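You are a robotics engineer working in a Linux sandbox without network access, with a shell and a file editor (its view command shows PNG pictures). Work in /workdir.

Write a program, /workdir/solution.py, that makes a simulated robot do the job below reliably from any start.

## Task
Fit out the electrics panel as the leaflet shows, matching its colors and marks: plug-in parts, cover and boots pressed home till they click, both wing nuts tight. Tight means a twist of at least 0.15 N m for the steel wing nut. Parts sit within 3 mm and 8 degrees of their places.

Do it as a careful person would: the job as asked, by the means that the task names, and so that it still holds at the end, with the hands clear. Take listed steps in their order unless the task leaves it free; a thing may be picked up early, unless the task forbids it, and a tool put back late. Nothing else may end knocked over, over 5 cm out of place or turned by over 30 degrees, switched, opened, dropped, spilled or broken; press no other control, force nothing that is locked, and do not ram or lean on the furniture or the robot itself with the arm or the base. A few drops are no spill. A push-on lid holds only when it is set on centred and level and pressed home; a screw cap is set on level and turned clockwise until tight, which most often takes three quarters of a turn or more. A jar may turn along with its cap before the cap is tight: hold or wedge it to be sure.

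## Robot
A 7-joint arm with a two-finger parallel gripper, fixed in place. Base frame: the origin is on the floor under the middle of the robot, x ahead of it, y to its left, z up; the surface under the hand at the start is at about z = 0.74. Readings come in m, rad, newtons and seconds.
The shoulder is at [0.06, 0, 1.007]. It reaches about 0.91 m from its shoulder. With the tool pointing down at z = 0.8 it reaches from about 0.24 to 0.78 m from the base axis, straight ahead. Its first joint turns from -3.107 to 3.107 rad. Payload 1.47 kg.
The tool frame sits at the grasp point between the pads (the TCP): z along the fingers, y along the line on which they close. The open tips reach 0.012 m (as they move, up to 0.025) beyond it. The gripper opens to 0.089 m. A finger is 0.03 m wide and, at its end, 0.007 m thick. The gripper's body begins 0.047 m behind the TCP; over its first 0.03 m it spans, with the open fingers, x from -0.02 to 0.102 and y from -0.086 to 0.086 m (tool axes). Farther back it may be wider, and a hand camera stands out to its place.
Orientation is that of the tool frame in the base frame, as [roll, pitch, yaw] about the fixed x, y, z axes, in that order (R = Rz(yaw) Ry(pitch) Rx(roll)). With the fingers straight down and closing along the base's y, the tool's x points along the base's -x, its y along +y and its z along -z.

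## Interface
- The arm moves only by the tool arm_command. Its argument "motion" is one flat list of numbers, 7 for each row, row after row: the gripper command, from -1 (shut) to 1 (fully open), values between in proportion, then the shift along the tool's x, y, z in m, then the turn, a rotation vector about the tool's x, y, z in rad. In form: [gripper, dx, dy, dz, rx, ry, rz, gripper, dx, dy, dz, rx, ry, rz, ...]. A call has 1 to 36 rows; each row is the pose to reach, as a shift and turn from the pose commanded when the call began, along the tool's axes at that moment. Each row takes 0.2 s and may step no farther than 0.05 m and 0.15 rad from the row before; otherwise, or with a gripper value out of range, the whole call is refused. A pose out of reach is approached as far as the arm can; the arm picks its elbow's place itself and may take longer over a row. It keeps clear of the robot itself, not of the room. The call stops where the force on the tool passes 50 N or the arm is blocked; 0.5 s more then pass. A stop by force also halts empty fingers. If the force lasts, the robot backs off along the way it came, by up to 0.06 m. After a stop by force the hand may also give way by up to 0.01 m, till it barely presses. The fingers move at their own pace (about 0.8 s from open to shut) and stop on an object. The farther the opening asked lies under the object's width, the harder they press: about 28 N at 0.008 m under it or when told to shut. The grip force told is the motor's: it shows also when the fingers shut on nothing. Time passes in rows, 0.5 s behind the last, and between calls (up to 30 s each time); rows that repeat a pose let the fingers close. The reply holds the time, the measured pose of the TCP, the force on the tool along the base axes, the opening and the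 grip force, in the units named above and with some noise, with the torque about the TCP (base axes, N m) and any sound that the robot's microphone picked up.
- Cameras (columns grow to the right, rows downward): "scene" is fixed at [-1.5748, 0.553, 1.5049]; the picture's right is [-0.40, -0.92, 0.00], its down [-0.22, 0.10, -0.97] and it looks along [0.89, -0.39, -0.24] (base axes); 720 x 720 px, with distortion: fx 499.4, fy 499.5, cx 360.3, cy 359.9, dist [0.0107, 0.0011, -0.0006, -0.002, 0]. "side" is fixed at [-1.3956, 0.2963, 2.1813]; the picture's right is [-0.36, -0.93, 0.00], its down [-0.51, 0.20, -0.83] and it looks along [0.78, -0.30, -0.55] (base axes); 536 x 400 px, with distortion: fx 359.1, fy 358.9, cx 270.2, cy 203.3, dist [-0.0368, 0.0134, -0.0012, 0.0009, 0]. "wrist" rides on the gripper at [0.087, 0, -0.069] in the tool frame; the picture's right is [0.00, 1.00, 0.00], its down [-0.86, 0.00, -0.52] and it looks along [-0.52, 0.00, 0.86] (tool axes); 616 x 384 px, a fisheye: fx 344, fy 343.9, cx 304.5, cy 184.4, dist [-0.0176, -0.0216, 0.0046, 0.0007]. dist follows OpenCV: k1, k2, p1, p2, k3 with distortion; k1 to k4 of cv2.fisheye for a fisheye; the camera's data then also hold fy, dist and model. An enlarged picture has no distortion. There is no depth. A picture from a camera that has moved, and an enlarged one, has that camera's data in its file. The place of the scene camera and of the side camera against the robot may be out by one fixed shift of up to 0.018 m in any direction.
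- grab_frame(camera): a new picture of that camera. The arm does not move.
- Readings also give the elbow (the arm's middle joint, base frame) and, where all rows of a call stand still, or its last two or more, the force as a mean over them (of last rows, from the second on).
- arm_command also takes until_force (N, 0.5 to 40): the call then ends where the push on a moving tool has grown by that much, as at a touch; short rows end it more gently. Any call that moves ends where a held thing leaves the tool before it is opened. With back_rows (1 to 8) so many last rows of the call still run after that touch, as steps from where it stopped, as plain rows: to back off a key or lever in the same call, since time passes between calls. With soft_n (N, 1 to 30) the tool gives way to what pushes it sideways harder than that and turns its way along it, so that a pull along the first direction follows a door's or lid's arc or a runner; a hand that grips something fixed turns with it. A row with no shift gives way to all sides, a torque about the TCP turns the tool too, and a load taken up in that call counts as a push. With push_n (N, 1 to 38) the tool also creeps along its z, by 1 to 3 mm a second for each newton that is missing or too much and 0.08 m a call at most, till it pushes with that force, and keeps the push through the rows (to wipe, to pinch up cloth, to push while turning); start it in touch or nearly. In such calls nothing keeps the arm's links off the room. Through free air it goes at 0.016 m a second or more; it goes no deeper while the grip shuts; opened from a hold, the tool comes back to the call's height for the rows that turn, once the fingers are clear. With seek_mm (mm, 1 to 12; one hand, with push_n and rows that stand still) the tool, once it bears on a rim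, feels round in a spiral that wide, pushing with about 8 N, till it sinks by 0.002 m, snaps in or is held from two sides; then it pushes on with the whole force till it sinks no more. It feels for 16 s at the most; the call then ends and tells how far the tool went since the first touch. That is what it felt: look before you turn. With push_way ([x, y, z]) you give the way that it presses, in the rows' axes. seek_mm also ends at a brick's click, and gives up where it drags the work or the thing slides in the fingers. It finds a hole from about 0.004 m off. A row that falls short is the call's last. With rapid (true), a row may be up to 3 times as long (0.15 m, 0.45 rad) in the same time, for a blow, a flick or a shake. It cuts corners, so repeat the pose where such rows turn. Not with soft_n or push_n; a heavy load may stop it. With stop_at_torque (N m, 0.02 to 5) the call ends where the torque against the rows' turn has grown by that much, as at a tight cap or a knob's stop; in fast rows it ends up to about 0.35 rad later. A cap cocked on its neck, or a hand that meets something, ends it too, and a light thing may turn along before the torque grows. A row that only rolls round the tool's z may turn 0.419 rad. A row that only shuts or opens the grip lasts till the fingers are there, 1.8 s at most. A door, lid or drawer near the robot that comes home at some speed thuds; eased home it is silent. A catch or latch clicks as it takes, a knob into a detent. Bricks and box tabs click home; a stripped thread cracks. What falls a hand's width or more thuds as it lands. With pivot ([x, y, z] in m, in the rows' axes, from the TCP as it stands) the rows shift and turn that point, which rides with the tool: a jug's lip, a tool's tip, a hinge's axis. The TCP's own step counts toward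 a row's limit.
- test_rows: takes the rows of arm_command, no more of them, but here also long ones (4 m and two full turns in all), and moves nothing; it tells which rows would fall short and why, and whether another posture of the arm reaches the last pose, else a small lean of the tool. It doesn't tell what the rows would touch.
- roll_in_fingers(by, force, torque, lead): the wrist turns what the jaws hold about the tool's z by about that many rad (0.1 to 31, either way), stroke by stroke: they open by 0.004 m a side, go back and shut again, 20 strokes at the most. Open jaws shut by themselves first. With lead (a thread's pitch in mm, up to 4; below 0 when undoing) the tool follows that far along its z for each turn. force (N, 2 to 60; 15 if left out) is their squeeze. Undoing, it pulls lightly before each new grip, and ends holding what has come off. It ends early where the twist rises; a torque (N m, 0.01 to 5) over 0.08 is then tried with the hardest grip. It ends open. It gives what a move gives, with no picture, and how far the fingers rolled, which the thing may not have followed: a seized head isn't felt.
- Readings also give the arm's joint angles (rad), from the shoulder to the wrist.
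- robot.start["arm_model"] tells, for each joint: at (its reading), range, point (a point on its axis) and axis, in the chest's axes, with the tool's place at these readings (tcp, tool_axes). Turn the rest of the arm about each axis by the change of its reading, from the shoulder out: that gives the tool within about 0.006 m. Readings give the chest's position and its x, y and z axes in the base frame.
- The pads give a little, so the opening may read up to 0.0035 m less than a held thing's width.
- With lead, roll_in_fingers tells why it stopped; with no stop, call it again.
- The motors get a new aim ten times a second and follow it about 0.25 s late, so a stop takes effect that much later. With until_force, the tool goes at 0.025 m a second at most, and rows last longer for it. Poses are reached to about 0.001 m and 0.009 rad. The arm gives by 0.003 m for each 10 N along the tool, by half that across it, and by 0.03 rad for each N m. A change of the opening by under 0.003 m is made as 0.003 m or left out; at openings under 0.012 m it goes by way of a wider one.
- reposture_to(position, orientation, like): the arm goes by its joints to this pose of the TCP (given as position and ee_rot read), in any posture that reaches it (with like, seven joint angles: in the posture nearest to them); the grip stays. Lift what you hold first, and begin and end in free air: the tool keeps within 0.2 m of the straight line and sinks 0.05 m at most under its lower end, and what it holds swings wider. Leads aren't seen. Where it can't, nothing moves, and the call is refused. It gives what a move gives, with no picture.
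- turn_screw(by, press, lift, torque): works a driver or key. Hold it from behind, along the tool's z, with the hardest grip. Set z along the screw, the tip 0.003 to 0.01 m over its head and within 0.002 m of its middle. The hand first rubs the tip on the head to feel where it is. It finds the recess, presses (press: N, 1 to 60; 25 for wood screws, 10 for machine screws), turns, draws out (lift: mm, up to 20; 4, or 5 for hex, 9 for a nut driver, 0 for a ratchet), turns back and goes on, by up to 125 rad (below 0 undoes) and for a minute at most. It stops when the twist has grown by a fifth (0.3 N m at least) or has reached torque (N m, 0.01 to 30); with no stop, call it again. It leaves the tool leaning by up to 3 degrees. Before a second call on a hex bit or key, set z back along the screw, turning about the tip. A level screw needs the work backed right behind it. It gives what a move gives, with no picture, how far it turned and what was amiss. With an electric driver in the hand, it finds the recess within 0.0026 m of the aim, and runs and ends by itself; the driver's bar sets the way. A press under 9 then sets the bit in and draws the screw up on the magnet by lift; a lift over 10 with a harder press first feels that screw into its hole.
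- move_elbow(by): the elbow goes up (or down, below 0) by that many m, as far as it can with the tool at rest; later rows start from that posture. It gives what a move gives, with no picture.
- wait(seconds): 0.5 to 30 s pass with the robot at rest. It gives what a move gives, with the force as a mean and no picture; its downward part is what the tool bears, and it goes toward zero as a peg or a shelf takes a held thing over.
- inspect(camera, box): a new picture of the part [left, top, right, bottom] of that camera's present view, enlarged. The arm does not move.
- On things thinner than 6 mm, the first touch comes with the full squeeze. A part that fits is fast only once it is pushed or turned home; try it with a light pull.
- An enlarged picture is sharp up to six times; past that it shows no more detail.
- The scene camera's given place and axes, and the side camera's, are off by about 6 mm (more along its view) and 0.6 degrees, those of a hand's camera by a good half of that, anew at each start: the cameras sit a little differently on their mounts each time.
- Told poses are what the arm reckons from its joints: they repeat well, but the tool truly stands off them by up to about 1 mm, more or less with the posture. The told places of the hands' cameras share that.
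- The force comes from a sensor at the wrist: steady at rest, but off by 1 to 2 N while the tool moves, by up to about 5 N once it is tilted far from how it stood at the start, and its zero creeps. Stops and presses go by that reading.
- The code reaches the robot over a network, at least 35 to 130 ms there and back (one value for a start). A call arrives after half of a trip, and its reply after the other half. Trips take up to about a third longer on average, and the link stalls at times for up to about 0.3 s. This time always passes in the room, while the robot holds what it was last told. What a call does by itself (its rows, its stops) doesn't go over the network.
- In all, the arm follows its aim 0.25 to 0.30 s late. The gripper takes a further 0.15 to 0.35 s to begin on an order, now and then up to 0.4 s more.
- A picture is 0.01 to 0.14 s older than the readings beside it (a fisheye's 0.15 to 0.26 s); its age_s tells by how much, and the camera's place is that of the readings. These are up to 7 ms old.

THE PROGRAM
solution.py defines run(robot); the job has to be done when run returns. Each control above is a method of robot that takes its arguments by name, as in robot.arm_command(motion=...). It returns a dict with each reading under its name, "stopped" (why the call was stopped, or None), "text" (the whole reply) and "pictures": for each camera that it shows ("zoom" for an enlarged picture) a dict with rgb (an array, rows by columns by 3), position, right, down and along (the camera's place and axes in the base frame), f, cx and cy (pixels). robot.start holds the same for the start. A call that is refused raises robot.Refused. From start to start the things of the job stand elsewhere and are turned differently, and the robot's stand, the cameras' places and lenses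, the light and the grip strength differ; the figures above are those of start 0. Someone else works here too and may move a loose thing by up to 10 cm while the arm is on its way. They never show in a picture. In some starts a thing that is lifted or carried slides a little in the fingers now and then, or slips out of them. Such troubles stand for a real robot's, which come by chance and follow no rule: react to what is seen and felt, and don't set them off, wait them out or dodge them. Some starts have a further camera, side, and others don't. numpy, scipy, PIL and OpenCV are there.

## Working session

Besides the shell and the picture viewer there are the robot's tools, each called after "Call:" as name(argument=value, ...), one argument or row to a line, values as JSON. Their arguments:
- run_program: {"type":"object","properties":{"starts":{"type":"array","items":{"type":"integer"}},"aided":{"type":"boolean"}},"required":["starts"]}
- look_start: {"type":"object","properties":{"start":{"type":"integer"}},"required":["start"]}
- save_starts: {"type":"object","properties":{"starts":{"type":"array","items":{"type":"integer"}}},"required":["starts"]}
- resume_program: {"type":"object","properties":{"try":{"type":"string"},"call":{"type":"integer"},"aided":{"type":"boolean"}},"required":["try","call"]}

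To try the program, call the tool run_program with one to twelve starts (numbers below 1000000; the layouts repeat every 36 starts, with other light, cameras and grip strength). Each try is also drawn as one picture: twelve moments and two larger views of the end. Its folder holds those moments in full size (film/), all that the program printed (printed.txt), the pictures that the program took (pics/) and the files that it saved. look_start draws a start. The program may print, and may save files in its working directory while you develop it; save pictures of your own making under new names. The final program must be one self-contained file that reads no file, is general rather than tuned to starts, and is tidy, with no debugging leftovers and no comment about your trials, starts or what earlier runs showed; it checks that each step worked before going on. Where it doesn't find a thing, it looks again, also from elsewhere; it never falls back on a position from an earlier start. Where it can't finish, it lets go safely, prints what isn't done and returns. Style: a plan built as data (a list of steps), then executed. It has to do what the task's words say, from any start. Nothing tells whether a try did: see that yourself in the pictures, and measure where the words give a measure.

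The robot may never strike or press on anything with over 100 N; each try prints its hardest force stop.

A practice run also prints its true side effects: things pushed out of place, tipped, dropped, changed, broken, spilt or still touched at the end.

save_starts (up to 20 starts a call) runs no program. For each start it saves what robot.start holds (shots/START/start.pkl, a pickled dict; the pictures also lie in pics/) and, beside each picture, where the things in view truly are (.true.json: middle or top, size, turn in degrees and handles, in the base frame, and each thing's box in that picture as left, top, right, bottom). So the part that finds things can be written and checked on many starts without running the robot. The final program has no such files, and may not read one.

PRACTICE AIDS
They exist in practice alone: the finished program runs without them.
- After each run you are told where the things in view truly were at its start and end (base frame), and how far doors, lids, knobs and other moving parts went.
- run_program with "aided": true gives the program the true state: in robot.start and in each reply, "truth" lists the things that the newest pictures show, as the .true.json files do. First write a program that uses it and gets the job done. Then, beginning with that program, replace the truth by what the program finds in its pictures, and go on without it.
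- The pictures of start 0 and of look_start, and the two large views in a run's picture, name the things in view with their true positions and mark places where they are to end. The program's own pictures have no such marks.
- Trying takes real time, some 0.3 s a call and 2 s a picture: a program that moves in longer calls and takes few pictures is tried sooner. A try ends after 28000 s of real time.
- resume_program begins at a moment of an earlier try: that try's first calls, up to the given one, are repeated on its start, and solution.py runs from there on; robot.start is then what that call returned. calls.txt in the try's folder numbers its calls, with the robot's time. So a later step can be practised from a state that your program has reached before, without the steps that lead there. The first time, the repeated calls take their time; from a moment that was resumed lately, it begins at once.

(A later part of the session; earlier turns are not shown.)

View /workdir/runs/059_start285/film.png

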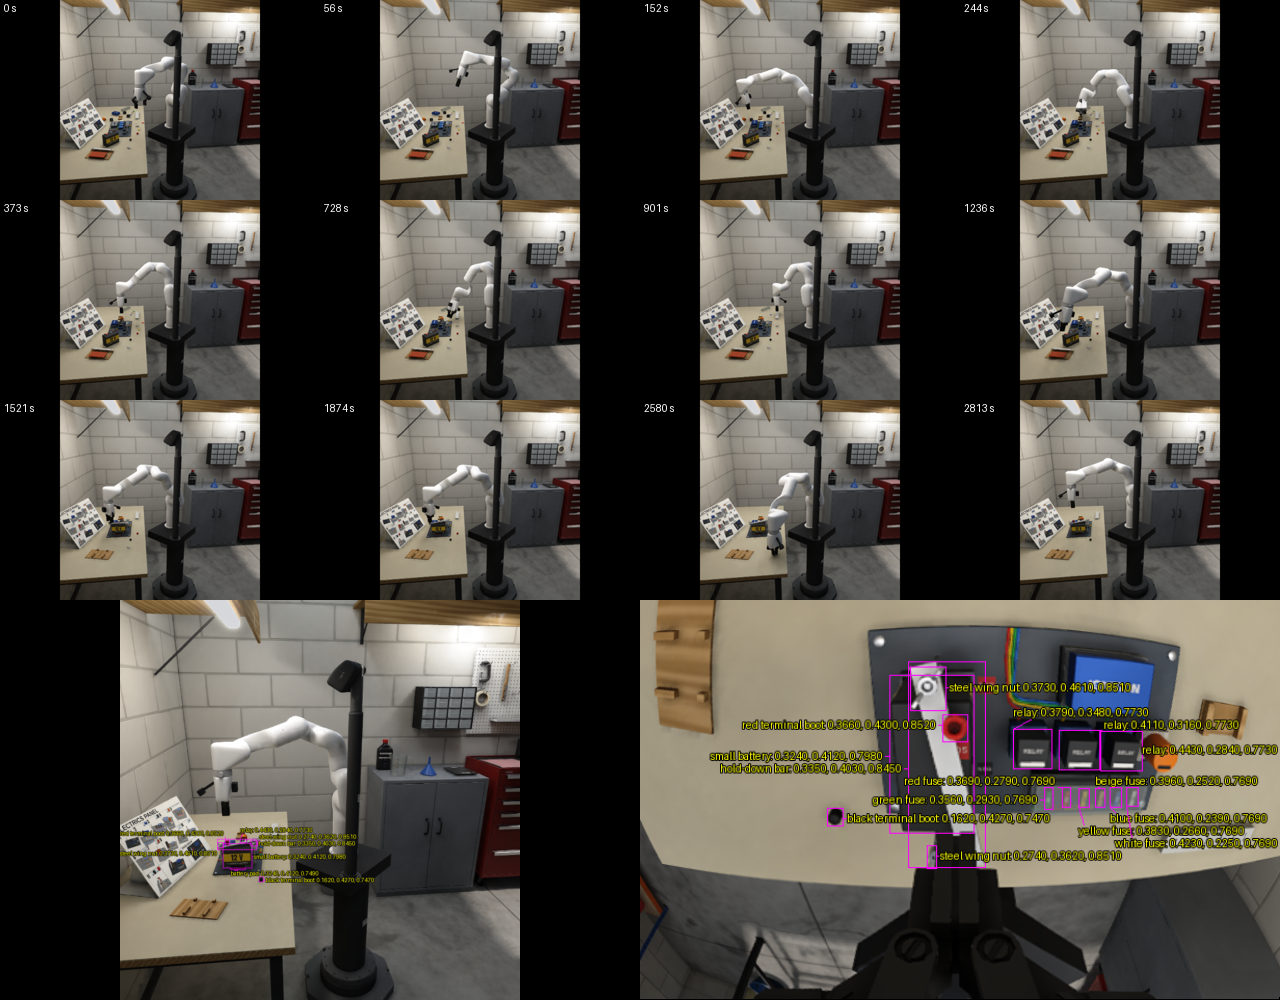

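```bash
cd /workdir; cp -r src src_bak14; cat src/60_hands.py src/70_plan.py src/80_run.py
```

```text
# ---------------------------------------------------------------- handling

MOST_PUSH = 45.0
PROBES = [(0, 0), (1.3, 0), (-1.3, 0), (0, 1.3), (0, -1.3), (2.4, 0.8), (-2.4, -0.8), (2.4, -0.8), (-2.4, 0.8)]


class Hands:
    """Takes parts, puts them down and presses them home."""

    def __init__(self, bench, planner):
        self.bench, self.planner, self.arm = bench, planner, bench.arm
        self.load = self.seating = self.width = self.posture = None

    def take(self, thing, move):
        """Grips a part and lifts it."""
        arm, bench = self.arm, self.bench
        goal = thing.pose @ move.hold
        up = way_up(goal)
        arm.grip(move.width + 2 * PLAY)
        arm.travel(shift(HOVER * up) @ goal, bench.obstacles())
        view, others = bench.view(thing.middle(), thing.shape.radius + 6), bench.others(thing)
        poses = [fit(thing.shape, T, [view], (2, 2, 0.05, 0.2, 0.2, 3), (3, 2, 1, 0.6, 0.4), others)
                 for T in (thing.pose, align(thing.kind, thing.pose, view, 5, others))]
        merit, pose = ranked((rating(thing.kind, T, [view], others), T) for T in poses)[0]
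        if merit < 0.7 * GLIMPSE:
            thing.lose()
            raise Trouble(f'the {thing.name} is not where it was')
        thing.pose, goal = pose, pose @ move.hold
        arm.line(shift((HOVER - 8) * up) @ goal)
        if arm.touch(goal, 6, step=5) > 2.5:
            raise Trouble(f'something is in the way of the fingers at the {thing.name}')
        arm.grip(move.width - 10)
        self.load, self.width, self.posture = thing, move.width, arm.aim
        self.seating = self.centred(inverse(arm.pose) @ pose, move.hold)
        thing.lose()
        thing.handled, thing.enough = True, LIKELY
        arm.line(shift(HOVER * up) @ arm.aim, step=12)
        self.feel()

    @staticmethod
    def centred(seating, hold):
        """A part's pose in the hand once the jaws have squared it up."""
        off = seating @ hold
        return shift(off[:3, 3] * (1, 0, 1)) @ spin(rotvec(off)[1] * Y) @ inverse(hold)

    def holding(self):
        return max(self.width - 4, 1.2) < self.arm.gap < self.width + 2

    def feel(self):
        if not self.holding():
            raise Trouble(f'the {self.load.name} is not in the fingers')

    def sight(self, view, others):
        """Measures the held part anew: it sits as it was gripped, unless the view clearly shows that it has slid."""
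        arm, kind = self.arm, KINDS.get(f'squeezed {self.load.name}', self.load.kind)
        pose, jaws = arm.pose @ self.seating, arm.pose[:3, 1]
        middle = carry(pose, kind.shape.middle)
        for shape, T in others:
            if np.linalg.norm(carry(T, shape.middle) - middle) < shape.radius + 120:
                view.discount(shape, T, [(kind.shape, pose), *[other for other in others if other[1] is not T]])
        across = unit(cross(jaws, middle - view.eye))
        downs = [-way_up(arm.pose), arm.pose[:3, :3] @ self.posture[:3, :3].T @ -way_up(self.posture)]
        guesses = [(1.4, across, 0, 0, (0.5, 0.3, 0.03, 0.4, 0.15, 0.4))]
        guesses += [(1.2, down, slide, 0, (2, 0.3, 0.2, 0.4, 0.5, 0.4)) for down in downs for slide in (2, 4, 6, 8)]
        guesses += [(1.0, way, slide, turn, (3, 0.3, 2, 0.4, 8, 0.4)) for turn in (-12, 0, 12)
                    for way, slide in [(downs[0], 5), *itertools.product([across], (-6, -3, 0, 3, 6))]]
        guesses = guesses[:1] if kind.elusive else guesses
        poses = [fit(kind.shape, shift(middle + slide * way) @ spin(turn * DEG * jaws) @ shift(-middle) @ pose, [view], slack,
                     (2.5, 1.6, 1, 0.6, 0.4, 0.3)[odds > 1:], others, frame(way, cross(way, jaws))[:3, :3])
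                 for odds, way, slide, turn, slack in guesses]
        merits = np.array([odds * rating(kind, T, [view], others, 0.2) for (odds, *_), T in zip(guesses, poses)])
        if merits.max() > 0.15:
            self.seating = inverse(arm.pose) @ poses[merits.argmax()]

    def carry_to(self, target):
        self.arm.travel(target @ inverse(self.seating), self.bench.obstacles(), [moved(self.load.shape.cases, self.seating)])
        self.feel()

    def bring(self, target, height, anchor):
        """Carries the part to above a pose, measures it and what it is to go on, and gives the pose as seen from there."""
        arm, bench, thing = self.arm, self.bench, self.load
        self.carry_to(raised(target, height))
        site = carry(target, thing.shape.middle)
        views = [bench.view([site + height * Z, site], thing.shape.radius + 4)]
        if self.width != thing.kind.firm:
            self.sight(views[0], bench.others())
        if anchor is None:
            return target
        views.append(bench.view(site, 70))
        others = bench.others(anchor) + [(thing.shape, arm.pose @ self.seating)]
        seen = fit(anchor.shape, anchor.pose, views, (1, 1, 0.08, 0.05, 0.05, 0.15), (2, 1.4, 1, 0.6, 0.4, 0.3), others)
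        if rating(anchor.kind, seen, views, others) < 0.17 and not anchor.fixed:
            anchor.lose()
            raise Trouble(f'the {anchor.name} is not where it was')
        return seen @ inverse(anchor.pose) @ target

    def lower(self, target, start, end, force):
        """Lowers the part from one height above a pose toward another; tells at which height it met resistance."""
        self.arm.line(raised(target, start) @ inverse(self.seating))
        height = end + self.arm.touch(raised(target, end) @ inverse(self.seating), force, 1.0 + force / 6)
        self.load.last = raised(target, min(height, start - 5))
        self.feel()
        return height

    def enter(self, seat, anchor, depth, inside, end, force, taken=lambda: True):
        """Leads the part into a seat that begins `depth` above home, feeling round till it is below `inside` and taken.

        Where the part has slid in the fingers, the way in shows by being clearly lower than the rim.
        """
        seen, self.arm.sounds = self.bring(seat, depth + 9, anchor), []
        camera = spin(heading(self.arm.camera()[:3, 3] - seen[:3, 3]) * Z)
        probes, felt = PROBES[:None if anchor.fixed else 5], {}
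        while probes:
            probe = probes.pop(0)
            height = self.lower(shift(carry(camera, (*probe, 0))) @ seen, depth + 3, end, force)
            if self.load.kind.snug and 5 < height < 15:
                height -= self.arm.seek()
                self.feel()
            if height < inside and taken():
                return seen
            self.arm.line(raised(self.arm.aim, max(depth + 7 - height, 3)))
            felt[probe] = height
            best = min(felt, key=felt.get)
            if inside <= felt[best] < min(max(felt.values()) - 3, inside + 2):
                inside, probes = felt[best] + 0.8, [best] + probes
        raise Trouble(f'the {self.load.name} does not go in')

    def release(self, play):
        arm, thing = self.arm, self.load
        thing.pose, thing.enough, self.load = arm.pose @ self.seating, GLIMPSE, None
        arm.grip(self.width + 2 * play)
        arm.line(shift(HOVER * way_up(arm.aim)) @ arm.aim, step=12)

    def lay(self, spot):
        """Puts the part down at a halt."""
        thing = self.load
        if spot.anchor is not None and spot.anchor.name == 'rack':
            self.enter(spot.pose, spot.anchor, 6.6, 3.5, -1.5, 3)
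        else:
            self.lower(self.bring(spot.pose, 14, spot.anchor), 6, -2, 3)
        self.release(PLAY)
        thing.pose = spot.pose

    def drag(self, thing, move):
        """Slides a part along with a fingertip, bearing on it lightly if the tip has come down on its top."""
        arm = self.arm
        arm.grip(move.gap)
        arm.travel(raised(move.hand, HOVER), self.bench.obstacles())
        arm.line(raised(move.hand, 18))
        if arm.touch(move.hand, 3) > 1.5:
            arm.line(raised(arm.aim, -1.8))
        arm.touch(shift(move.way) @ arm.aim, 15, step=5)
        thing.pose, thing.enough = shift(move.way) @ thing.pose, LIKELY
        arm.line(shift(-2 * unit(move.way)) @ arm.aim)
        arm.line(raised(arm.aim, HOVER), step=12)

    def relocate(self, thing, move):
        """Brings a part to a halt, and finds out how it has come to lie there."""
        if isinstance(move, Drag):
            self.drag(thing, move)
        else:
            self.take(thing, move)
            self.lay(move.spot)
        self.bench.locate(thing)

    def press(self, thing, seat, depth):
        """Presses on the top of a part with shut fingers; tells whether it clicked or lies at home."""
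        arm, bench = self.arm, self.bench
        top, obstacles = carry(seat, thing.shape.hull[:, 2].max() * Z), bench.obstacles(thing)
        goals = [hand_pose(top + fingertip(2) * Z, heading(seat[:3, 0]) + k * np.pi / 2, lean * DEG)
                 for lean in (0, 10, -10) for k in range(4)]
        goal = next((T for T in goals if clearance(moved(hand_boxes(2), T), obstacles)[0] > 0.5
                     and arm.chain.reaches(raised(T, HOVER), T)), None)
        if goal is None:
            raise Trouble(f'there is no way to press the {thing.name}')
        arm.grip(0)
        arm.travel(raised(goal, 24), bench.obstacles())
        arm.line(raised(goal, 16))
        proud = arm.touch(raised(goal, -3), 4) - 3
        if not -2 < proud < depth - 0.4:
            raise Trouble(f'the {thing.name} does not stand in its seat')
        clicked = arm.push(goal[2, 3] - 2.5, MOST_PUSH)
        arm.line(raised(goal, HOVER))
        return clicked or proud < 1

    def recover(self):
        """Gets the hand empty and clear of things."""
        arm, thing = self.arm, self.load
        arm.aim = arm.pose
        if thing is not None and thing.fixed:
            return self.release(RELEASE)
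        if thing is not None:
            thing.haunts.insert(0, arm.pose[:3, 3])
        if arm.pose[2, 3] < self.bench.table() + 170:
            arm.line(shift(HOVER * way_up(arm.aim)) @ arm.aim, step=12)
        if thing is not None and arm.gripping():
            self.set_aside()
        self.load = None

    def set_aside(self):
        """Puts down whatever is in the fingers, where there is room."""
        arm, thing = self.arm, self.load
        for place in self.planner.clearings(thing):
            pose = spin(heading(place[:3, 0]) * Z) @ self.posture @ self.seating
            hull = carry(pose, thing.shape.hull)
            target = shift(place[:3, 3] - np.r_[hull[:, :2].mean(0), hull[:, 2].min()]) @ pose
            hand = raised(target, 25) @ inverse(self.seating)
            if arm.chain.reaches(hand) and clearance(moved(hand_boxes(89), hand), self.bench.obstacles())[0] > 3:
                try:
                    arm.travel(hand, self.bench.obstacles(), [moved(thing.shape.cases, self.seating, 5.0)])
                except Trouble:
                    if arm.gripping():
                        continue
                break
        if not arm.gripping():
            return thing.haunts.insert(0, arm.pose[:3, 3])
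        arm.touch(raised(arm.aim, self.bench.table() - arm.aim[2, 3]), 4, step=3)
        self.width = arm.gap
        self.release(PLAY)
        thing.enough = LIKELY
        thing.lose()

    def withdraw(self):
        """Leaves the hand empty and well above the work."""
        arm = self.arm
        self.recover()
        arm.line(arm.chain.above(arm.aim, self.bench.table() + 260, arm.joints)[0], step=30)


# ---------------------------------------------------------------- the job

# Parts that lie on or against the panel are moved off it while it is still bare.
Clear = collections.namedtuple('Clear', 'parts')
# A part's seat is given in the frame of what it goes on. It meets that `depth` above home, has surely
# entered below `inside`, and is let go no higher than `proud`.
Fit = collections.namedtuple('Fit', 'part on seat depth inside proud finish')
# A nut is turned until it bears the torque, then undone by an angle.
Tighten = collections.namedtuple('Tighten', 'part on seat torque undo')

FAR_ROD, NEAR_ROD = (70, 95, 103), (-70, 95, 103)
SMALL_PARTS = ['red boot', 'black boot', *[f'{colour} fuse' for colour in FUSES]]
PLAN = [
    Clear([*SMALL_PARTS, 'wing nut']),
    Fit('ignition unit', 'panel', (58, -59, DECK), 8, 7.5, 3, 'press'),
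    *[Fit('relay', 'panel', (-6, 11 - 45 * k, DECK), 11, 9, 4, 'press') for k in range(3)],
    Fit('flasher', 'panel', (-6, -124, DECK), 11, 9, 4, 'press'),
    *[Fit(f'{colour} fuse', 'panel', (-62, -12 - 19 * k, DECK), 6.6, 8, 0, 'push') for k, colour in enumerate(FUSES)],
    Fit('cover', 'panel', (-62, -59.5, 17), 21, 6.8, 1, 'press'),
    Fit('pad', 'panel', (0, 95, 6), 15.5, 10, 7, 'set'),
    Fit('battery', 'panel', (0, 95, 12), 9.5, 4, -1, 'set'),
    Fit('bar', 'panel', (0, 95, 97), 14, 4, 0, 'set'),
    # One nut alone would tip the bar, so both are run down first and then tightened in turn.
    Fit('wing nut', 'panel', FAR_ROD, 10, 9, 0, 'screw'),
    Fit('wing nut', 'panel', NEAR_ROD, 10, 9, 0, 'screw'),
    Tighten('wing nut', 'panel', NEAR_ROD, 0.3, 1.5),
    *[Tighten('wing nut', 'panel', rod, 0.35, 0) for rod in (FAR_ROD, NEAR_ROD, FAR_ROD)],
    Fit('red boot', 'battery', (38, -18.8, 85), 8, 7.5, 0, 'press'),
    Fit('black boot', 'battery', (-38, -18.8, 85), 8, 7.5, 0, 'press'),
]
SEARCH_ORDER = [['pad', 'rack', 'battery'], ['bar', 'ignition unit'], ['cover', 'flasher'], ['cradle', *['relay'] * 3],
                SMALL_PARTS, ['wing nut'] * 2]
TRIES, HOPS = 8, 6


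class Job:
    def __init__(self, robot):
        self.arm = Arm(robot)
        self.bench = Bench(self.arm)
        self.planner = Planner(self.bench)
        self.hands = Hands(self.bench, self.planner)
        self.wrench = Wrench(self.hands)
        self.mishaps = (Trouble, robot.Refused, ArithmeticError, LookupError, ValueError)

    def persist(self, action, *arguments, tries=TRIES):
        """Does something, beginning anew with an empty hand each time it goes wrong."""
        for attempt in range(tries):
            self.planner.whim = min(0.5 * attempt, 2.0)
            if attempt % 4 == 0:
                self.arm.chain.refused.clear()
            try:
                return action(*arguments)
            except self.mishaps as mishap:
                print(f'trying again: {mishap}')
                self.hands.recover()
        raise Trouble(f'it went wrong {tries} times')

    def prepare(self):
        self.bench.find_panel()
        self.bench.calibrate()
        self.bench.survey(SEARCH_ORDER)

    def crowds(self, thing):
        """Whether a part lies on the panel, or so near that fitted parts would bar the way to it."""
        x, y, _ = carry(inverse(self.bench.panel.pose), thing.middle())
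        return abs(x) < (135 if y > 30 else 112) and -163 < y < 180

    def clear(self, thing):
        self.bench.locate(thing)
        for _ in range(HOPS):
            if not self.crowds(thing):
                return
            self.hands.relocate(thing, self.planner.aside(thing))

    def seat(self, step):
        return self.bench.named(step.on).pose @ shift(step.seat)

    def height(self, thing, step):
        """How high a part stands in its seat, or infinity if it is not in it."""
        offset = inverse(self.seat(step)) @ thing.pose
        turned = 0 if step.finish == 'screw' else min(np.linalg.norm(rotvec(T)) for T in thing.kind.twins(offset))
        square = np.hypot(*offset[:2, 3]) < 2.6 and offset[2, 2] > np.cos(8 * DEG) and turned < 9 * DEG
        return offset[2, 3] if square else np.inf

    def fetch(self, thing, step):
        """Gets a part into the hand, with a grip that serves to fit it; gives the seat that goes with this grip."""
        bench, planner, hands = self.bench, self.planner, self.hands
        for _ in range(HOPS):
            goals = planner.seats(thing, raised(self.seat(step), step.proud), bench.named(step.on))
            move = planner.next_move(thing, goals)
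            if isinstance(move, Move) and move.spot in goals:
                hands.take(thing, move)
                return raised(move.spot.pose, -step.proud)
            hands.relocate(thing, move)
        raise Trouble(f'the {thing.name} does not come into the right grip')

    def insert(self, thing, step):
        """Leads a part into its seat and keeps hold of it; gives the seat as seen from there."""
        seat, way_in = self.fetch(thing, step), (self.bench.named(step.on), step.depth, step.inside, step.proud, 8)
        if step.finish != 'screw':
            return self.hands.enter(seat, *way_in)
        seat = self.wrench.wound_back([seat @ spin(k * 15 * DEG * Z) for k in range(24)], inverse(self.hands.seating))
        return self.hands.enter(seat, *way_in, self.wrench.start)

    def resume(self, thing, step):
        """Goes on with a part that was found standing in its seat; gives that seat."""
        thing.enough = SURE
        if step.finish == 'screw':
            self.wrench.grasp(thing)
            if not self.wrench.start():
                raise Trouble('the wing nut does not take its thread')
        return self.seat(step)

    def fit(self, thing, step):
        bench, hands, arm = self.bench, self.hands, self.arm
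        if thing.fixed:
            return
        if thing.name.endswith('fuse'):
            bench.locate(bench.named('rack'))
        bench.locate(thing)
        arm.sounds = []
        seated = self.height(thing, step) < (2.5 if step.finish == 'set' else min(step.inside, step.depth))
        seat = self.resume(thing, step) if seated and not thing.jammed else self.insert(thing, step)
        if step.finish == 'screw':
            thing.fixed = True
            self.wrench.run_down(seat, 1.3)
            return hands.release(RELEASE)
        if hands.load and step.finish == 'push':
            arm.push(arm.pose[2, 3] - 3.5, MOST_PUSH)
        if hands.load:
            hands.release(RELEASE)
        thing.pose = seat
        if step.finish == 'set':
            home = bench.examine(thing) > SURE and abs(self.height(thing, step)) < 2.5
        else:
            home = arm.clicked() or hands.press(thing, seat, step.depth)
        thing.fixed, thing.jammed = home, not home
        if not home:
            raise Trouble(f'the {thing.name} is not home')

    def tighten(self, step):
        nut = min((thing for thing in self.bench.known() if thing.name == step.part),
                  key=lambda thing: apart(thing.pose, self.seat(step))[0])
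        self.wrench.grasp(nut)
        self.wrench.tighten(step.torque)
        if step.undo:
            self.arm.twist(-step.undo, -PITCH * step.undo, 0.2, 2.0)
        self.hands.release(RELEASE)

    def do(self, step):
        if isinstance(step, Clear):
            for thing in self.bench.known():
                if thing.name in step.parts and self.crowds(thing):
                    with contextlib.suppress(Trouble):
                        self.persist(self.clear, thing, tries=3)
            return
        if isinstance(step, Tighten):
            return self.persist(self.tighten, step)
        thing = next(thing for thing in self.bench.things if thing.name == step.part and not thing.fixed)
        self.persist(self.fit, thing, step)


def describe(step):
    if isinstance(step, Clear):
        return 'clear the panel'
    return f'{"tighten" if isinstance(step, Tighten) else "fit"} the {step.part}'


def run(robot):
    job, steps = Job(robot), list(PLAN)
    try:
        job.persist(job.prepare)
        while steps:
            job.do(steps[0])
            steps.pop(0)
    except job.mishaps as mishap:
        print(f'giving up: {mishap}')
    with contextlib.suppress(*job.mishaps):
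        job.hands.withdraw()
    print(f'not done: {", ".join(map(describe, steps))}' if steps else 'the panel is fitted out')
```

```bash
cd /workdir; cat src/25_kinds.py src/55_planner.py
```

```text
class Grip:
    """One way for the jaws to stand to a part, with the shifts at which the pads still cover it well."""

    def __init__(self, shape, face, size, width, share, turn):
        self.shape, self.size, self.width, self.share, self.turn = shape, size, width, share, turn
        self.tips = face @ spin(turn * Y)
        self.base = self.tips @ shift(0, 0, -fingertip(width))

    def shifts(self):
        """Shifts of the tool along its own axes, and how poor the hold is at each."""
        grid = np.array([(x, 0, z) for x in np.arange(-18, 19, 1.5) for z in np.arange(-6, 22, 0.5 if min(self.size) < 3 else 1)])
        steps = np.linspace(-1, 1, 9)
        patch = carry(spin(-self.turn * Y), [(u * self.size[0], 0, v * self.size[1]) for u in steps for v in steps])
        x, z = grid[:, :1], grid[:, 2:]
        covered = ((np.abs(patch[:, 0] - x) < 14.5) & (np.abs(patch[:, 2] - z + 18.7) < 18.3)).mean(1)
        hull = carry(inverse(self.tips), self.shape.hull)
        wide = hull[np.abs(hull[:, 1]) > self.width / 2 + 0.6]
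        good = (covered >= self.share * covered.max()) & ~((np.abs(wide[:, 0] - x) < 16) & (wide[:, 2] < z + 1)).any(1)
        return grid[good], ((3 if min(self.size) < 3 else 2) * (1 - covered / covered.max()) + 0.01 * np.abs(grid).sum(1))[good]


def across(angles, width, length, low, high, lean=180, share=0.5, aside=0.0, cost=0.0):
    """Holds on a part's sides: the pads are to cover this length, between these heights."""
    return [(frame(level(angle * DEG), -Z, (aside, 0, (low + high) / 2)), (length / 2, (high - low) / 2), width,
             lean, share, cost) for angle in angles]


def slab_holds(width, asides):
    """Holds on the edges of a flat part: a firm one at its middle, and slighter ones for fetching it from afar."""
    slight = [hold for aside in asides for hold in across(OVER_Y, width, 10, 2, 5.5, 50, 0.45, aside, 4.0)]
    return across(OVER_Y, width, 20, 0.5, 5.5, lean=40, share=0.35) + slight


def endwise(angles, low, high, length, depth, aside=0.0, cost=3.0, share=0.7):
    """Holds from a part's top to its foot, good only for fetching it."""
    return [(frame(cross(side * Z, level(angle * DEG)), level(angle * DEG), (aside, 0, (low + high) / 2)),
             (length / 2, depth / 2), high - low, 70, share, cost) for angle in angles for side in (1, -1)]


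def tilted(*angles):
    return [spin(angle * DEG * X) for angle in angles]


def rolled(*angles):
    return [spin(angle * DEG * Y) for angle in angles]


def on_sides(count):
    return [spin(90 * DEG * X) @ spin(2 * np.pi * k / count * Z) for k in range(count)]


def resting(shape, R):
    """The pose in which a shape, turned so, stands on the ground with its middle over the origin."""
    return shift(-carry(R, shape.middle) * (1, 1, 0) - carry(R, shape.hull)[:, 2].min() * Z) @ R


class Kind:
    """A sort of thing: its shape and chief paint, how it may lie and where the jaws may take it."""

    def __init__(self, shape, paint, rests, holds=(), odd=(), turns=1, guises=1, steady=1, firm=None, edge=3.5,
                 rolls=False, elusive=False, reversible=False, snug=False, aliases=()):
        self.shape, self.paint, self.holds, self.firm, self.edge = shape, paint, holds, firm, edge
        self.reversible, self.snug, self.aliases = reversible, snug, aliases
        self.turns, self.guises, self.steady, self.rolls, self.elusive = turns, guises, steady, rolls, elusive
        self.usual = len(rests)
        self.rests = [resting(shape, R) for R in (*rests, *odd)]

    def grips(self):
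        """All grips, with their costs and the tool's axes in the part's frame."""
        found = [(Grip(self.shape, face, size, width, share, turn * DEG), cost)
                 for face, size, width, lean, share, cost in self.holds
                 for turn in range(-170, 181, 10) if abs(turn) <= lean]
        grips, costs = zip(*found)
        return grips, np.array(costs), np.array([grip.base[:3, :3] for grip in grips])

    def levelled(self, T):
        """The nearest pose in which the thing stands or lies level."""
        middle, up = carry(T, self.shape.middle), T[2, :3]
        flat = unit(up * (np.abs(up) == np.abs(up).max()))
        flat = unit(up * (1, 1, 0)) if self.rolls and not flat[2] else flat
        axis = cross(T[:3, :3] @ flat, Z)
        return shift(middle) @ spin(unit(axis) * np.arcsin(np.linalg.norm(axis))) @ shift(-middle) @ T

    def twins(self, T):
        """The poses that are the same as this one."""
        return [T @ spin(2 * np.pi * k / self.turns * Z) for k in range(self.turns)]

    def lookalikes(self, T):
        """The poses that only marks, blades or wings tell from this one."""
        return [T @ A @ spin(2 * np.pi * k / self.guises * Z) for A in (np.eye(4), *self.aliases) for k in range(self.guises)]


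UPRIGHT, FLIPPED = tilted(0), tilted(180)
OVER_X, OVER_Y, ALL_ROUND = (90, 270), (0, 180), range(0, 360, 15)


def fuse_kind(colour):
    holds = across(OVER_X, 18.95, 4.6, 3.3, 12, share=0.3) + across(OVER_Y, 5.06, 18, 3.3, 12)
    for aside, length, cost in ((0, 12, 3.0), (4.6, 4, 5.0), (-4.6, 4, 5.0)):
        holds += endwise(OVER_X, -6.6, 12.3, length, 5, aside, cost)
    return Kind(fuse_shape(colour), colour, on_sides(1), holds, on_sides(4)[1:2] + UPRIGHT + FLIPPED,
                turns=2, firm=5.06, elusive=True)


def wing_holds():
    """Holds on the faces of a nut's wings and on their tips, and one for a nut that has rolled onto a wing."""
    holds = across(OVER_Y, 2.9, 28, 10, 16, lean=0) + across(OVER_X, 33.6, 5, 10, 16, share=0.95)
    return holds + endwise(OVER_X, 0, 16.8, 27, 4, cost=2.0, share=0.95)


def cover_holds():
    """Holds on the cover as it stands, as it lies on its side and as it lies on its back."""
    on_back = [(frame(level(angle * DEG), Z, (0, 0, 7)), (15, 5), 34, 10, 0.8, 1.0) for angle in OVER_X]
    return across(OVER_X, 34, 30, 6, 22, lean=40) + endwise(OVER_Y, 0, 23.4, 30, 4) + on_back


def boot_kind(colour):
    return Kind(boot_shape(colour), colour, UPRIGHT, across(ALL_ROUND, 16, 6, 7, 13, share=0.6), tilted(90, 132, 180),
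                turns=24, steady=2, rolls=True, aliases=[shift(15 * Z) @ FLIPPED[0]])


KINDS = {
    'panel': Kind(PANEL, 'slate', UPRIGHT),
    'leaflet': Kind(leaflet_shape(), 'white', UPRIGHT),
    'battery': Kind(battery_shape(), 'black', UPRIGHT, across(OVER_Y, 57.6, 30, 56, 82, lean=30, share=0.8), guises=2),
    'pad': Kind(Shape(2.5).box(0, 0, 111, 57, 0, 6, 'rust', bevel=1.0).done(), 'rust', UPRIGHT,
                slab_holds(57, (0, -20, 20, -40, 40)), turns=2, reversible=True),
    'squeezed pad': Kind(Shape(2.5).box(0, 0, 111, 55.2, 0, 6, 'rust', bevel=1.0).done(), 'rust', UPRIGHT),
    'bar': Kind(bar_shape(), 'metal', UPRIGHT, slab_holds(17.8, (0, -12, 12)), turns=2, reversible=True),
    'ignition unit': Kind(ignition_shape(), 'blue', rolled(18, -18, 0),
                          across(OVER_X, 50, 30, 2, 18, lean=60) + across(OVER_Y, 78, 30, 2, 18), rolled(90, -90, 180),
                          guises=2, steady=5, aliases=[shift(20 * Z) @ FLIPPED[0]]),
    'cover': Kind(Shape(2.5).box(0, 0, 34, 123, 0, 23.4, 'clear', bevel=0.5).done(), 'clear', UPRIGHT, cover_holds(), rolled(90),
                  turns=2, edge=1.2, elusive=True, reversible=True, snug=True),
    'flasher': Kind(flasher_shape(), 'orange', on_sides(12),
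                    across(ALL_ROUND, 30, 8, 2, 28) + endwise(range(0, 360, 30), -11, 30, 20, 20), UPRIGHT + FLIPPED,
                    guises=18, steady=13, rolls=True),
    'relay': Kind(relay_shape(), 'black', on_sides(4),
                  across(OVER_X + OVER_Y, 27.9, 26, 1, 24) + endwise(OVER_X + OVER_Y, -11, 25, 20, 20), UPRIGHT + FLIPPED,
                  guises=4, steady=5),
    'wing nut': Kind(nut_shape(), 'metal', [on_sides(24)[k] for k in (0, 1, -1)], wing_holds(), UPRIGHT + tilted(122, 180),
                     turns=2, firm=2.9, rolls=True, aliases=[shift(9 * Z) @ FLIPPED[0]]),
    'red boot': boot_kind('red'),
    'black boot': boot_kind('black'),
    'rest': Kind(rest_shape(), 'wood', UPRIGHT),
    'rack': Kind(rack_shape(), 'white', UPRIGHT, turns=2),
    'cradle': Kind(cradle_shape(), 'wood', UPRIGHT, turns=2),
    **{f'{colour} fuse': fuse_kind(colour) for colour in FUSES},
}


# ---------------------------------------------------------------- choosing grips

PLAY, RELEASE, HOVER, GRAZE = 4.5, 3.5, 35.0, 1.1
FINGERINGS = [(0, 0), *itertools.product((42, 62, 88), (1, -1))]


@functools.lru_cache(maxsize=64)
def jaw_boxes(width, play):
    """The room that the hand takes while it shuts on a part or lets go of it."""
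    return joined([hand_boxes(width), hand_boxes(width + 2 * play)])


def way_up(T):
    """The way up that keeps within the plane of the pads."""
    return unit(Z - T[2, 1] * T[:3, 1])


class Spot:
    """A pose of a part, and how well the hand gets at it there with each grip."""

    def __init__(self, chain, kind, pose, obstacles, play, anchor):
        self.chain, self.pose, self.obstacles, self.play, self.anchor = chain, pose, obstacles, play, anchor
        self.grips, costs, axes = kind.grips
        upward = pose[2, :3] @ axes
        lean, roll = np.arccos(np.clip(-upward[:, 2], -1, 1)) / DEG, np.arcsin(np.clip(abs(upward[:, 1]), 0, 1)) / DEG
        sight = np.arcsin(upward @ unit((87, 0, -90))) / DEG
        self.effort = costs / 2 + (lean / 55) ** 2 + (roll / 18) ** 2 + (np.maximum(30 - sight, 0) / 22) ** 2
        self.effort[(lean > 76) | (roll > 28) | (sight < 8)] = np.inf
        self.tightness = functools.lru_cache(maxsize=None)(self._tightness)
        self.reaches = functools.lru_cache(maxsize=None)(self._reaches)

    def _tightness(self, index):
        grip = self.grips[index]
        T = self.pose @ grip.base
        room = clearance(moved(jaw_boxes(grip.width, self.play), T), self.obstacles, grip.shifts[0] @ T[:3, :3].T)
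        return np.where(room > 0.4, 1 / (np.abs(room) + 0.5) - 0.22, np.inf)

    def _reaches(self, index, offset):
        T = self.pose @ self.grips[index].base @ shift(self.grips[index].shifts[0][offset])
        return self.chain.reaches(T, shift(1.3 * HOVER * way_up(T)) @ T)


Move = collections.namedtuple('Move', 'cost hold width spot')
Drag = collections.namedtuple('Drag', 'hand gap way')
NO_MOVE = Move(np.inf, None, None, None)


def link(start, ends, bound=np.inf):
    """The best hold that serves both where a part lies and at one of the spots where it is wanted."""
    best = NO_MOVE._replace(cost=bound)
    efforts = np.array([start.effort + end.effort for end in ends])
    for which, index in zip(*np.unravel_index(np.argsort(efforts, axis=None), efforts.shape)):
        if efforts[which, index] >= best.cost:
            break
        grip, end = start.grips[index], ends[which]
        shifts, poorness = grip.shifts
        if not len(shifts) or np.isinf(end.tightness(index)).all():
            continue
        costs = efforts[which, index] + poorness + start.tightness(index) + end.tightness(index)
        offset = costs.argmin()
        if costs[offset] < best.cost and start.reaches(index, offset) and end.reaches(index, offset):
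            best = Move(costs[offset], grip.base @ shift(shifts[offset]), grip.width, end)
    return best if best.spot else NO_MOVE


class Planner:
    """Finds the next move of a part toward its place, by way of halts where one grip won't do."""

    def __init__(self, bench):
        self.bench, self.chance, self.whim = bench, np.random.default_rng(0), 0.0

    def spots(self, thing, poses, play=PLAY, anchor=None):
        """Spots at these poses; the fingertips may graze what is below them, and a whim makes retries differ."""
        obstacles = moved(self.bench.obstacles(thing), shift(-GRAZE * Z))
        spots = [Spot(self.bench.arm.chain, thing.kind, T, obstacles, play, anchor) for T in poses]
        for spot in spots:
            spot.effort += self.whim * self.chance.random(len(spot.effort))
        return spots

    def seats(self, thing, pose, anchor):
        """The spots at which a part is let go in its seat; some parts need their firm grip there."""
        kind = thing.kind
        spots = self.spots(thing, kind.twins(pose)[:8], RELEASE, anchor)
        for spot in spots if kind.firm else ():
            spot.effort[[grip.width != kind.firm or grip.turn != 0 for grip in spot.grips]] = np.inf
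        return spots

    def vacant(self, thing, T, *without):
        """Whether nothing is in the way of a part at this pose."""
        boxes = moved(thing.shape.cases, raised(T, 1.2))
        return all(clearance(boxes, moved(other.shape.cases, other.pose), horizon=9)[0] > (-0.6 if other.fixed else 8)
                   for other in self.bench.known(thing, *without))

    def laid(self, thing, places, anchor=None, rests=None):
        """Spots at which a part lies steadily at these places."""
        kind = thing.kind
        poses = [place @ T for place in places for rest in rests or kind.rests[:kind.steady] for T in kind.twins(rest)[:2]]
        return self.spots(thing, [T for T in poses if self.vacant(thing, T)], anchor=anchor)

    def tops(self, names, turns=12):
        """Places on top of fitted parts."""
        return [other.pose @ shift(other.shape.hull[:, 2].max() * Z) @ spin(2 * np.pi * k / turns * Z)
                for other in self.bench.known() if other.fixed and other.name in names for k in range(turns)]

    def corners(self):
        """Places where a fuse lies across a corner, so that the fingers can reach below it."""
        blocks = [(self.bench.panel.pose @ shift(-62, -59.5, DECK), 27.7, 117)]
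        blocks += [(place, 49, 77) for place in self.tops(['ignition unit'], 1)]
        return [T @ shift(x, y, 0) @ spin(heading(np.sign([-y, x])) * Z) @ shift(0, 9.4, 0)
                for T, length, width in blocks for x, y in rectangle(0, 0, length, width)]

    def clearings(self, thing, count=3):
        """Places on the table with the most room round them."""
        bench = self.bench
        points = [carry(bench.panel.pose, (x, y, 0)) for x in range(-140, 141, 20) for y in range(-420, 421, 20)]
        points = np.array([(x, y, bench.table()) for x, y, _ in points if 350 < np.hypot(x, y) < 660])
        probe = (np.array([[0, 0, 50.0]]), np.eye(3)[None], np.array([[1, 1, 48.0]]))
        room, places = clearance(probe, bench.clutter(thing), points, horizon=200.0), []
        for _ in range(count):
            point = points[room.argmax()]
            places += [shift(point) @ spin(k * 30 * DEG * Z) for k in range(12)]
            room[np.linalg.norm(points - point, axis=1) < 120] = 0
        return places

    def perches(self, thing):
        """Raised spots at which a small part can be taken with a leaning hand."""
        if thing.name.endswith('fuse'):
            places = self.corners()
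        else:
            places = self.tops(['relay', 'ignition unit'] if thing.name == 'wing nut' else ['ignition unit'])
        return self.laid(thing, places if thing.shape.radius < 35 else [], self.bench.panel)

    def floors(self, thing):
        return self.laid(thing, self.clearings(thing))

    def brinks(self, thing):
        """Spots at which a toppled cover is let go so far tilted that it falls toward upright."""
        angle, spots = 35 if thing.pose[2, 2] > -0.5 else 110, []
        for height, tilt in itertools.product(range(6, 60, 10), rolled(angle, -angle)):
            poses = [raised(place, height) @ resting(thing.shape, tilt) for place in self.clearings(thing, 2)]
            for spot in self.spots(thing, [T for T in poses if self.vacant(thing, T)]):
                spot.effort[:] = height / 12
                spots.append(spot)
        return spots

    def stands(self, thing):
        """Spots at which a part stands upright, ready for its firm grip."""
        if thing.name == 'wing nut':
            return self.laid(thing, self.tops(['relay', 'ignition unit']), self.bench.panel, UPRIGHT)[::2]
        rack = self.bench.named('rack')
        poses = [T for k in range(6) for T in thing.kind.twins(rack.pose @ shift(0, 30 * (k - 2.5), RACK_TOP))]
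        return self.spots(thing, [T for T in poses if self.vacant(thing, T, rack)], anchor=rack)

    def toward(self, thing, start, goals):
        """The move to one of the goals, or to a halt from which the next move gets there."""
        best = link(start, goals)
        cost = best.cost
        for halts in (self.perches, self.floors) if cost > 4.5 else ():
            rough = [((start.effort + halt.effort).min() + min((halt.effort + goal.effort).min() for goal in goals), halt)
                     for halt in halts(thing)]
            for least, halt in sorted(rough, key=lambda item: item[0]):
                if least + 2 >= cost:
                    break
                first = link(start, [halt], cost - 2)
                total = 2 + first.cost + (link(halt, goals, cost - 2 - first.cost).cost if first.spot else 0)
                if total < cost:
                    best, cost = first, total
            if best.spot:
                break
        return best

    def next_move(self, thing, goals):
        start, = self.spots(thing, [thing.pose])
        move = link(start, goals) if thing.kind.firm else self.toward(thing, start, goals)
        if thing.kind.firm and not move.spot:
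            onward = [(link(stand, goals).cost, stand) for stand in self.stands(thing)]
            for cost, stand in onward:
                stand.effort += cost - min(cost for cost, _ in onward) if cost < np.inf else cost
            move = self.toward(thing, start, [stand for _, stand in onward]) if onward else move
        return move if move.spot else self.aside(thing)

    def aside(self, thing):
        """The move to a clearing or, where the jaws can't take a part safely, a drag to where they can."""
        start, = self.spots(thing, [thing.pose])
        halts = self.brinks(thing) if thing.name == 'cover' and thing.pose[2, 2] < 0.5 else self.floors(thing)
        move = link(start, halts, 7.0)
        move = move if move.spot else next(self.drags(thing), None) or link(start, halts)
        if move is NO_MOVE:
            thing.enough = SURE
            raise Trouble(f'there is no way to grip the {thing.name}')
        return move

    def ways(self, thing, obstacles):
        """Ways to slide a part into the open: short and free ones first, with a little chance so that retries differ."""
        bench, ways = self.bench, []
        foot, ahead = carry(thing.pose, thing.shape.hull)[:, 2].min(), heading(bench.panel.pose[:3, 0])
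        centres, axes, halves = moved(thing.shape.cases, thing.pose)
        core = (centres, axes, np.maximum(halves - 3, 0.1))
        for length, angle in itertools.product((20, 35, 50, 70, 95, 125), range(0, 360, 15)):
            way = length * level(ahead + angle * DEG)
            room = clearance(core, obstacles, np.linspace(0 * way, way, length // 4))
            end = np.r_[(thing.middle() + way)[:2], bench.floor(thing, thing.middle() + way)]
            if room.min() > min(-2.2, room[0] - 1) and end[2] < foot + 3:
                spot, = self.spots(thing, [frame(level(heading(thing.pose[:3, 0])), Z, end) @ thing.kind.rests[0]], PLAY + 2)
                toppling = abs(unit(way) @ thing.pose[:3, 1]) * bool(thing.kind.firm)
                ways.append((30 * min(room.min(), 1) + 40 * toppling - 10 * (foot - end[2]) - length
                             - 30 * link(spot, [spot], 6.0).cost + 25 * self.chance.random(), way))
        return [way for merit, way in ranked(ways) if merit > -np.inf]

    def drags(self, thing):
        """Ways to move a part with a fingertip: from behind it if there is room, or else from on top."""
        obstacles, hull = self.bench.obstacles(thing), carry(thing.pose, thing.shape.hull)
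        body, top = moved(thing.shape.cases, thing.pose), hull[hull[:, 2] > hull[:, 2].max() - 1].mean(0)
        floors = [floor for floor in self.bench.table() + np.array([1.5, 7.5]) if hull[:, 2].min() - 3 < floor < top[2] - 2]
        ways = self.ways(thing, obstacles)
        for way, floor in itertools.product(ways, floors):
            for T, gap in self.fingerings(np.r_[thing.middle()[:2], floor], way):
                steps = np.outer(np.arange(thing.shape.radius + 24), -unit(way))
                gaps = clearance(moved(hand_boxes(gap), T), body, steps)
                if gaps.min() < -1.5 and gaps[-1] > 2.5:
                    back = steps[np.flatnonzero(gaps <= 2.5)[-1] + 1]
                    yield from self.sweeps(shift(back) @ T, gap, way + 3 * unit(way), obstacles, 0)
        for way in ways:
            for T, gap in self.fingerings(top - unit(way) * np.ptp(hull @ unit(way)) / 8, way):
                yield from self.sweeps(T, gap, way, obstacles, 5)

    def fingerings(self, point, way):
        """Poses of the hand with one fingertip, or both shut, at a point; broadside to a way first."""
        ahead = heading(self.bench.panel.pose[:3, 0])
        faces = [start + turn * DEG for start in (heading(way), ahead) for turn in (90, -90, 0, 180)] + [heading(point)]
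        for lean, face, (gap, finger) in itertools.product((0, 20, 35, 50), faces, FINGERINGS):
            yield hand_pose(point, face, lean * DEG) @ shift(14 * bool(lean), finger * (gap / 2 + 3), -fingertip(gap)), gap

    def sweeps(self, T, gap, way, obstacles, dip):
        """The drag that begins at or just beside a pose of the hand, if there is room for it."""
        path = np.linspace(0 * way, way, 2 + int(np.linalg.norm(way) / 6))
        offsets = np.outer((0, 1.5, -1.5, 3, -3, 4.5, -4.5), T[:3, 1])
        room = clearance(moved(hand_boxes(gap), T), obstacles, (offsets[:, None] + path).reshape(-1, 3), 1.4)
        room = room.reshape(len(offsets), -1).min(1).round(1)
        T = shift(offsets[room.argmax()]) @ T
        if room.max() > 0.7 and self.bench.arm.chain.reaches(T, raised(T, HOVER), shift(way) @ T):
            yield Drag(raised(T, -dip), gap, way)
```

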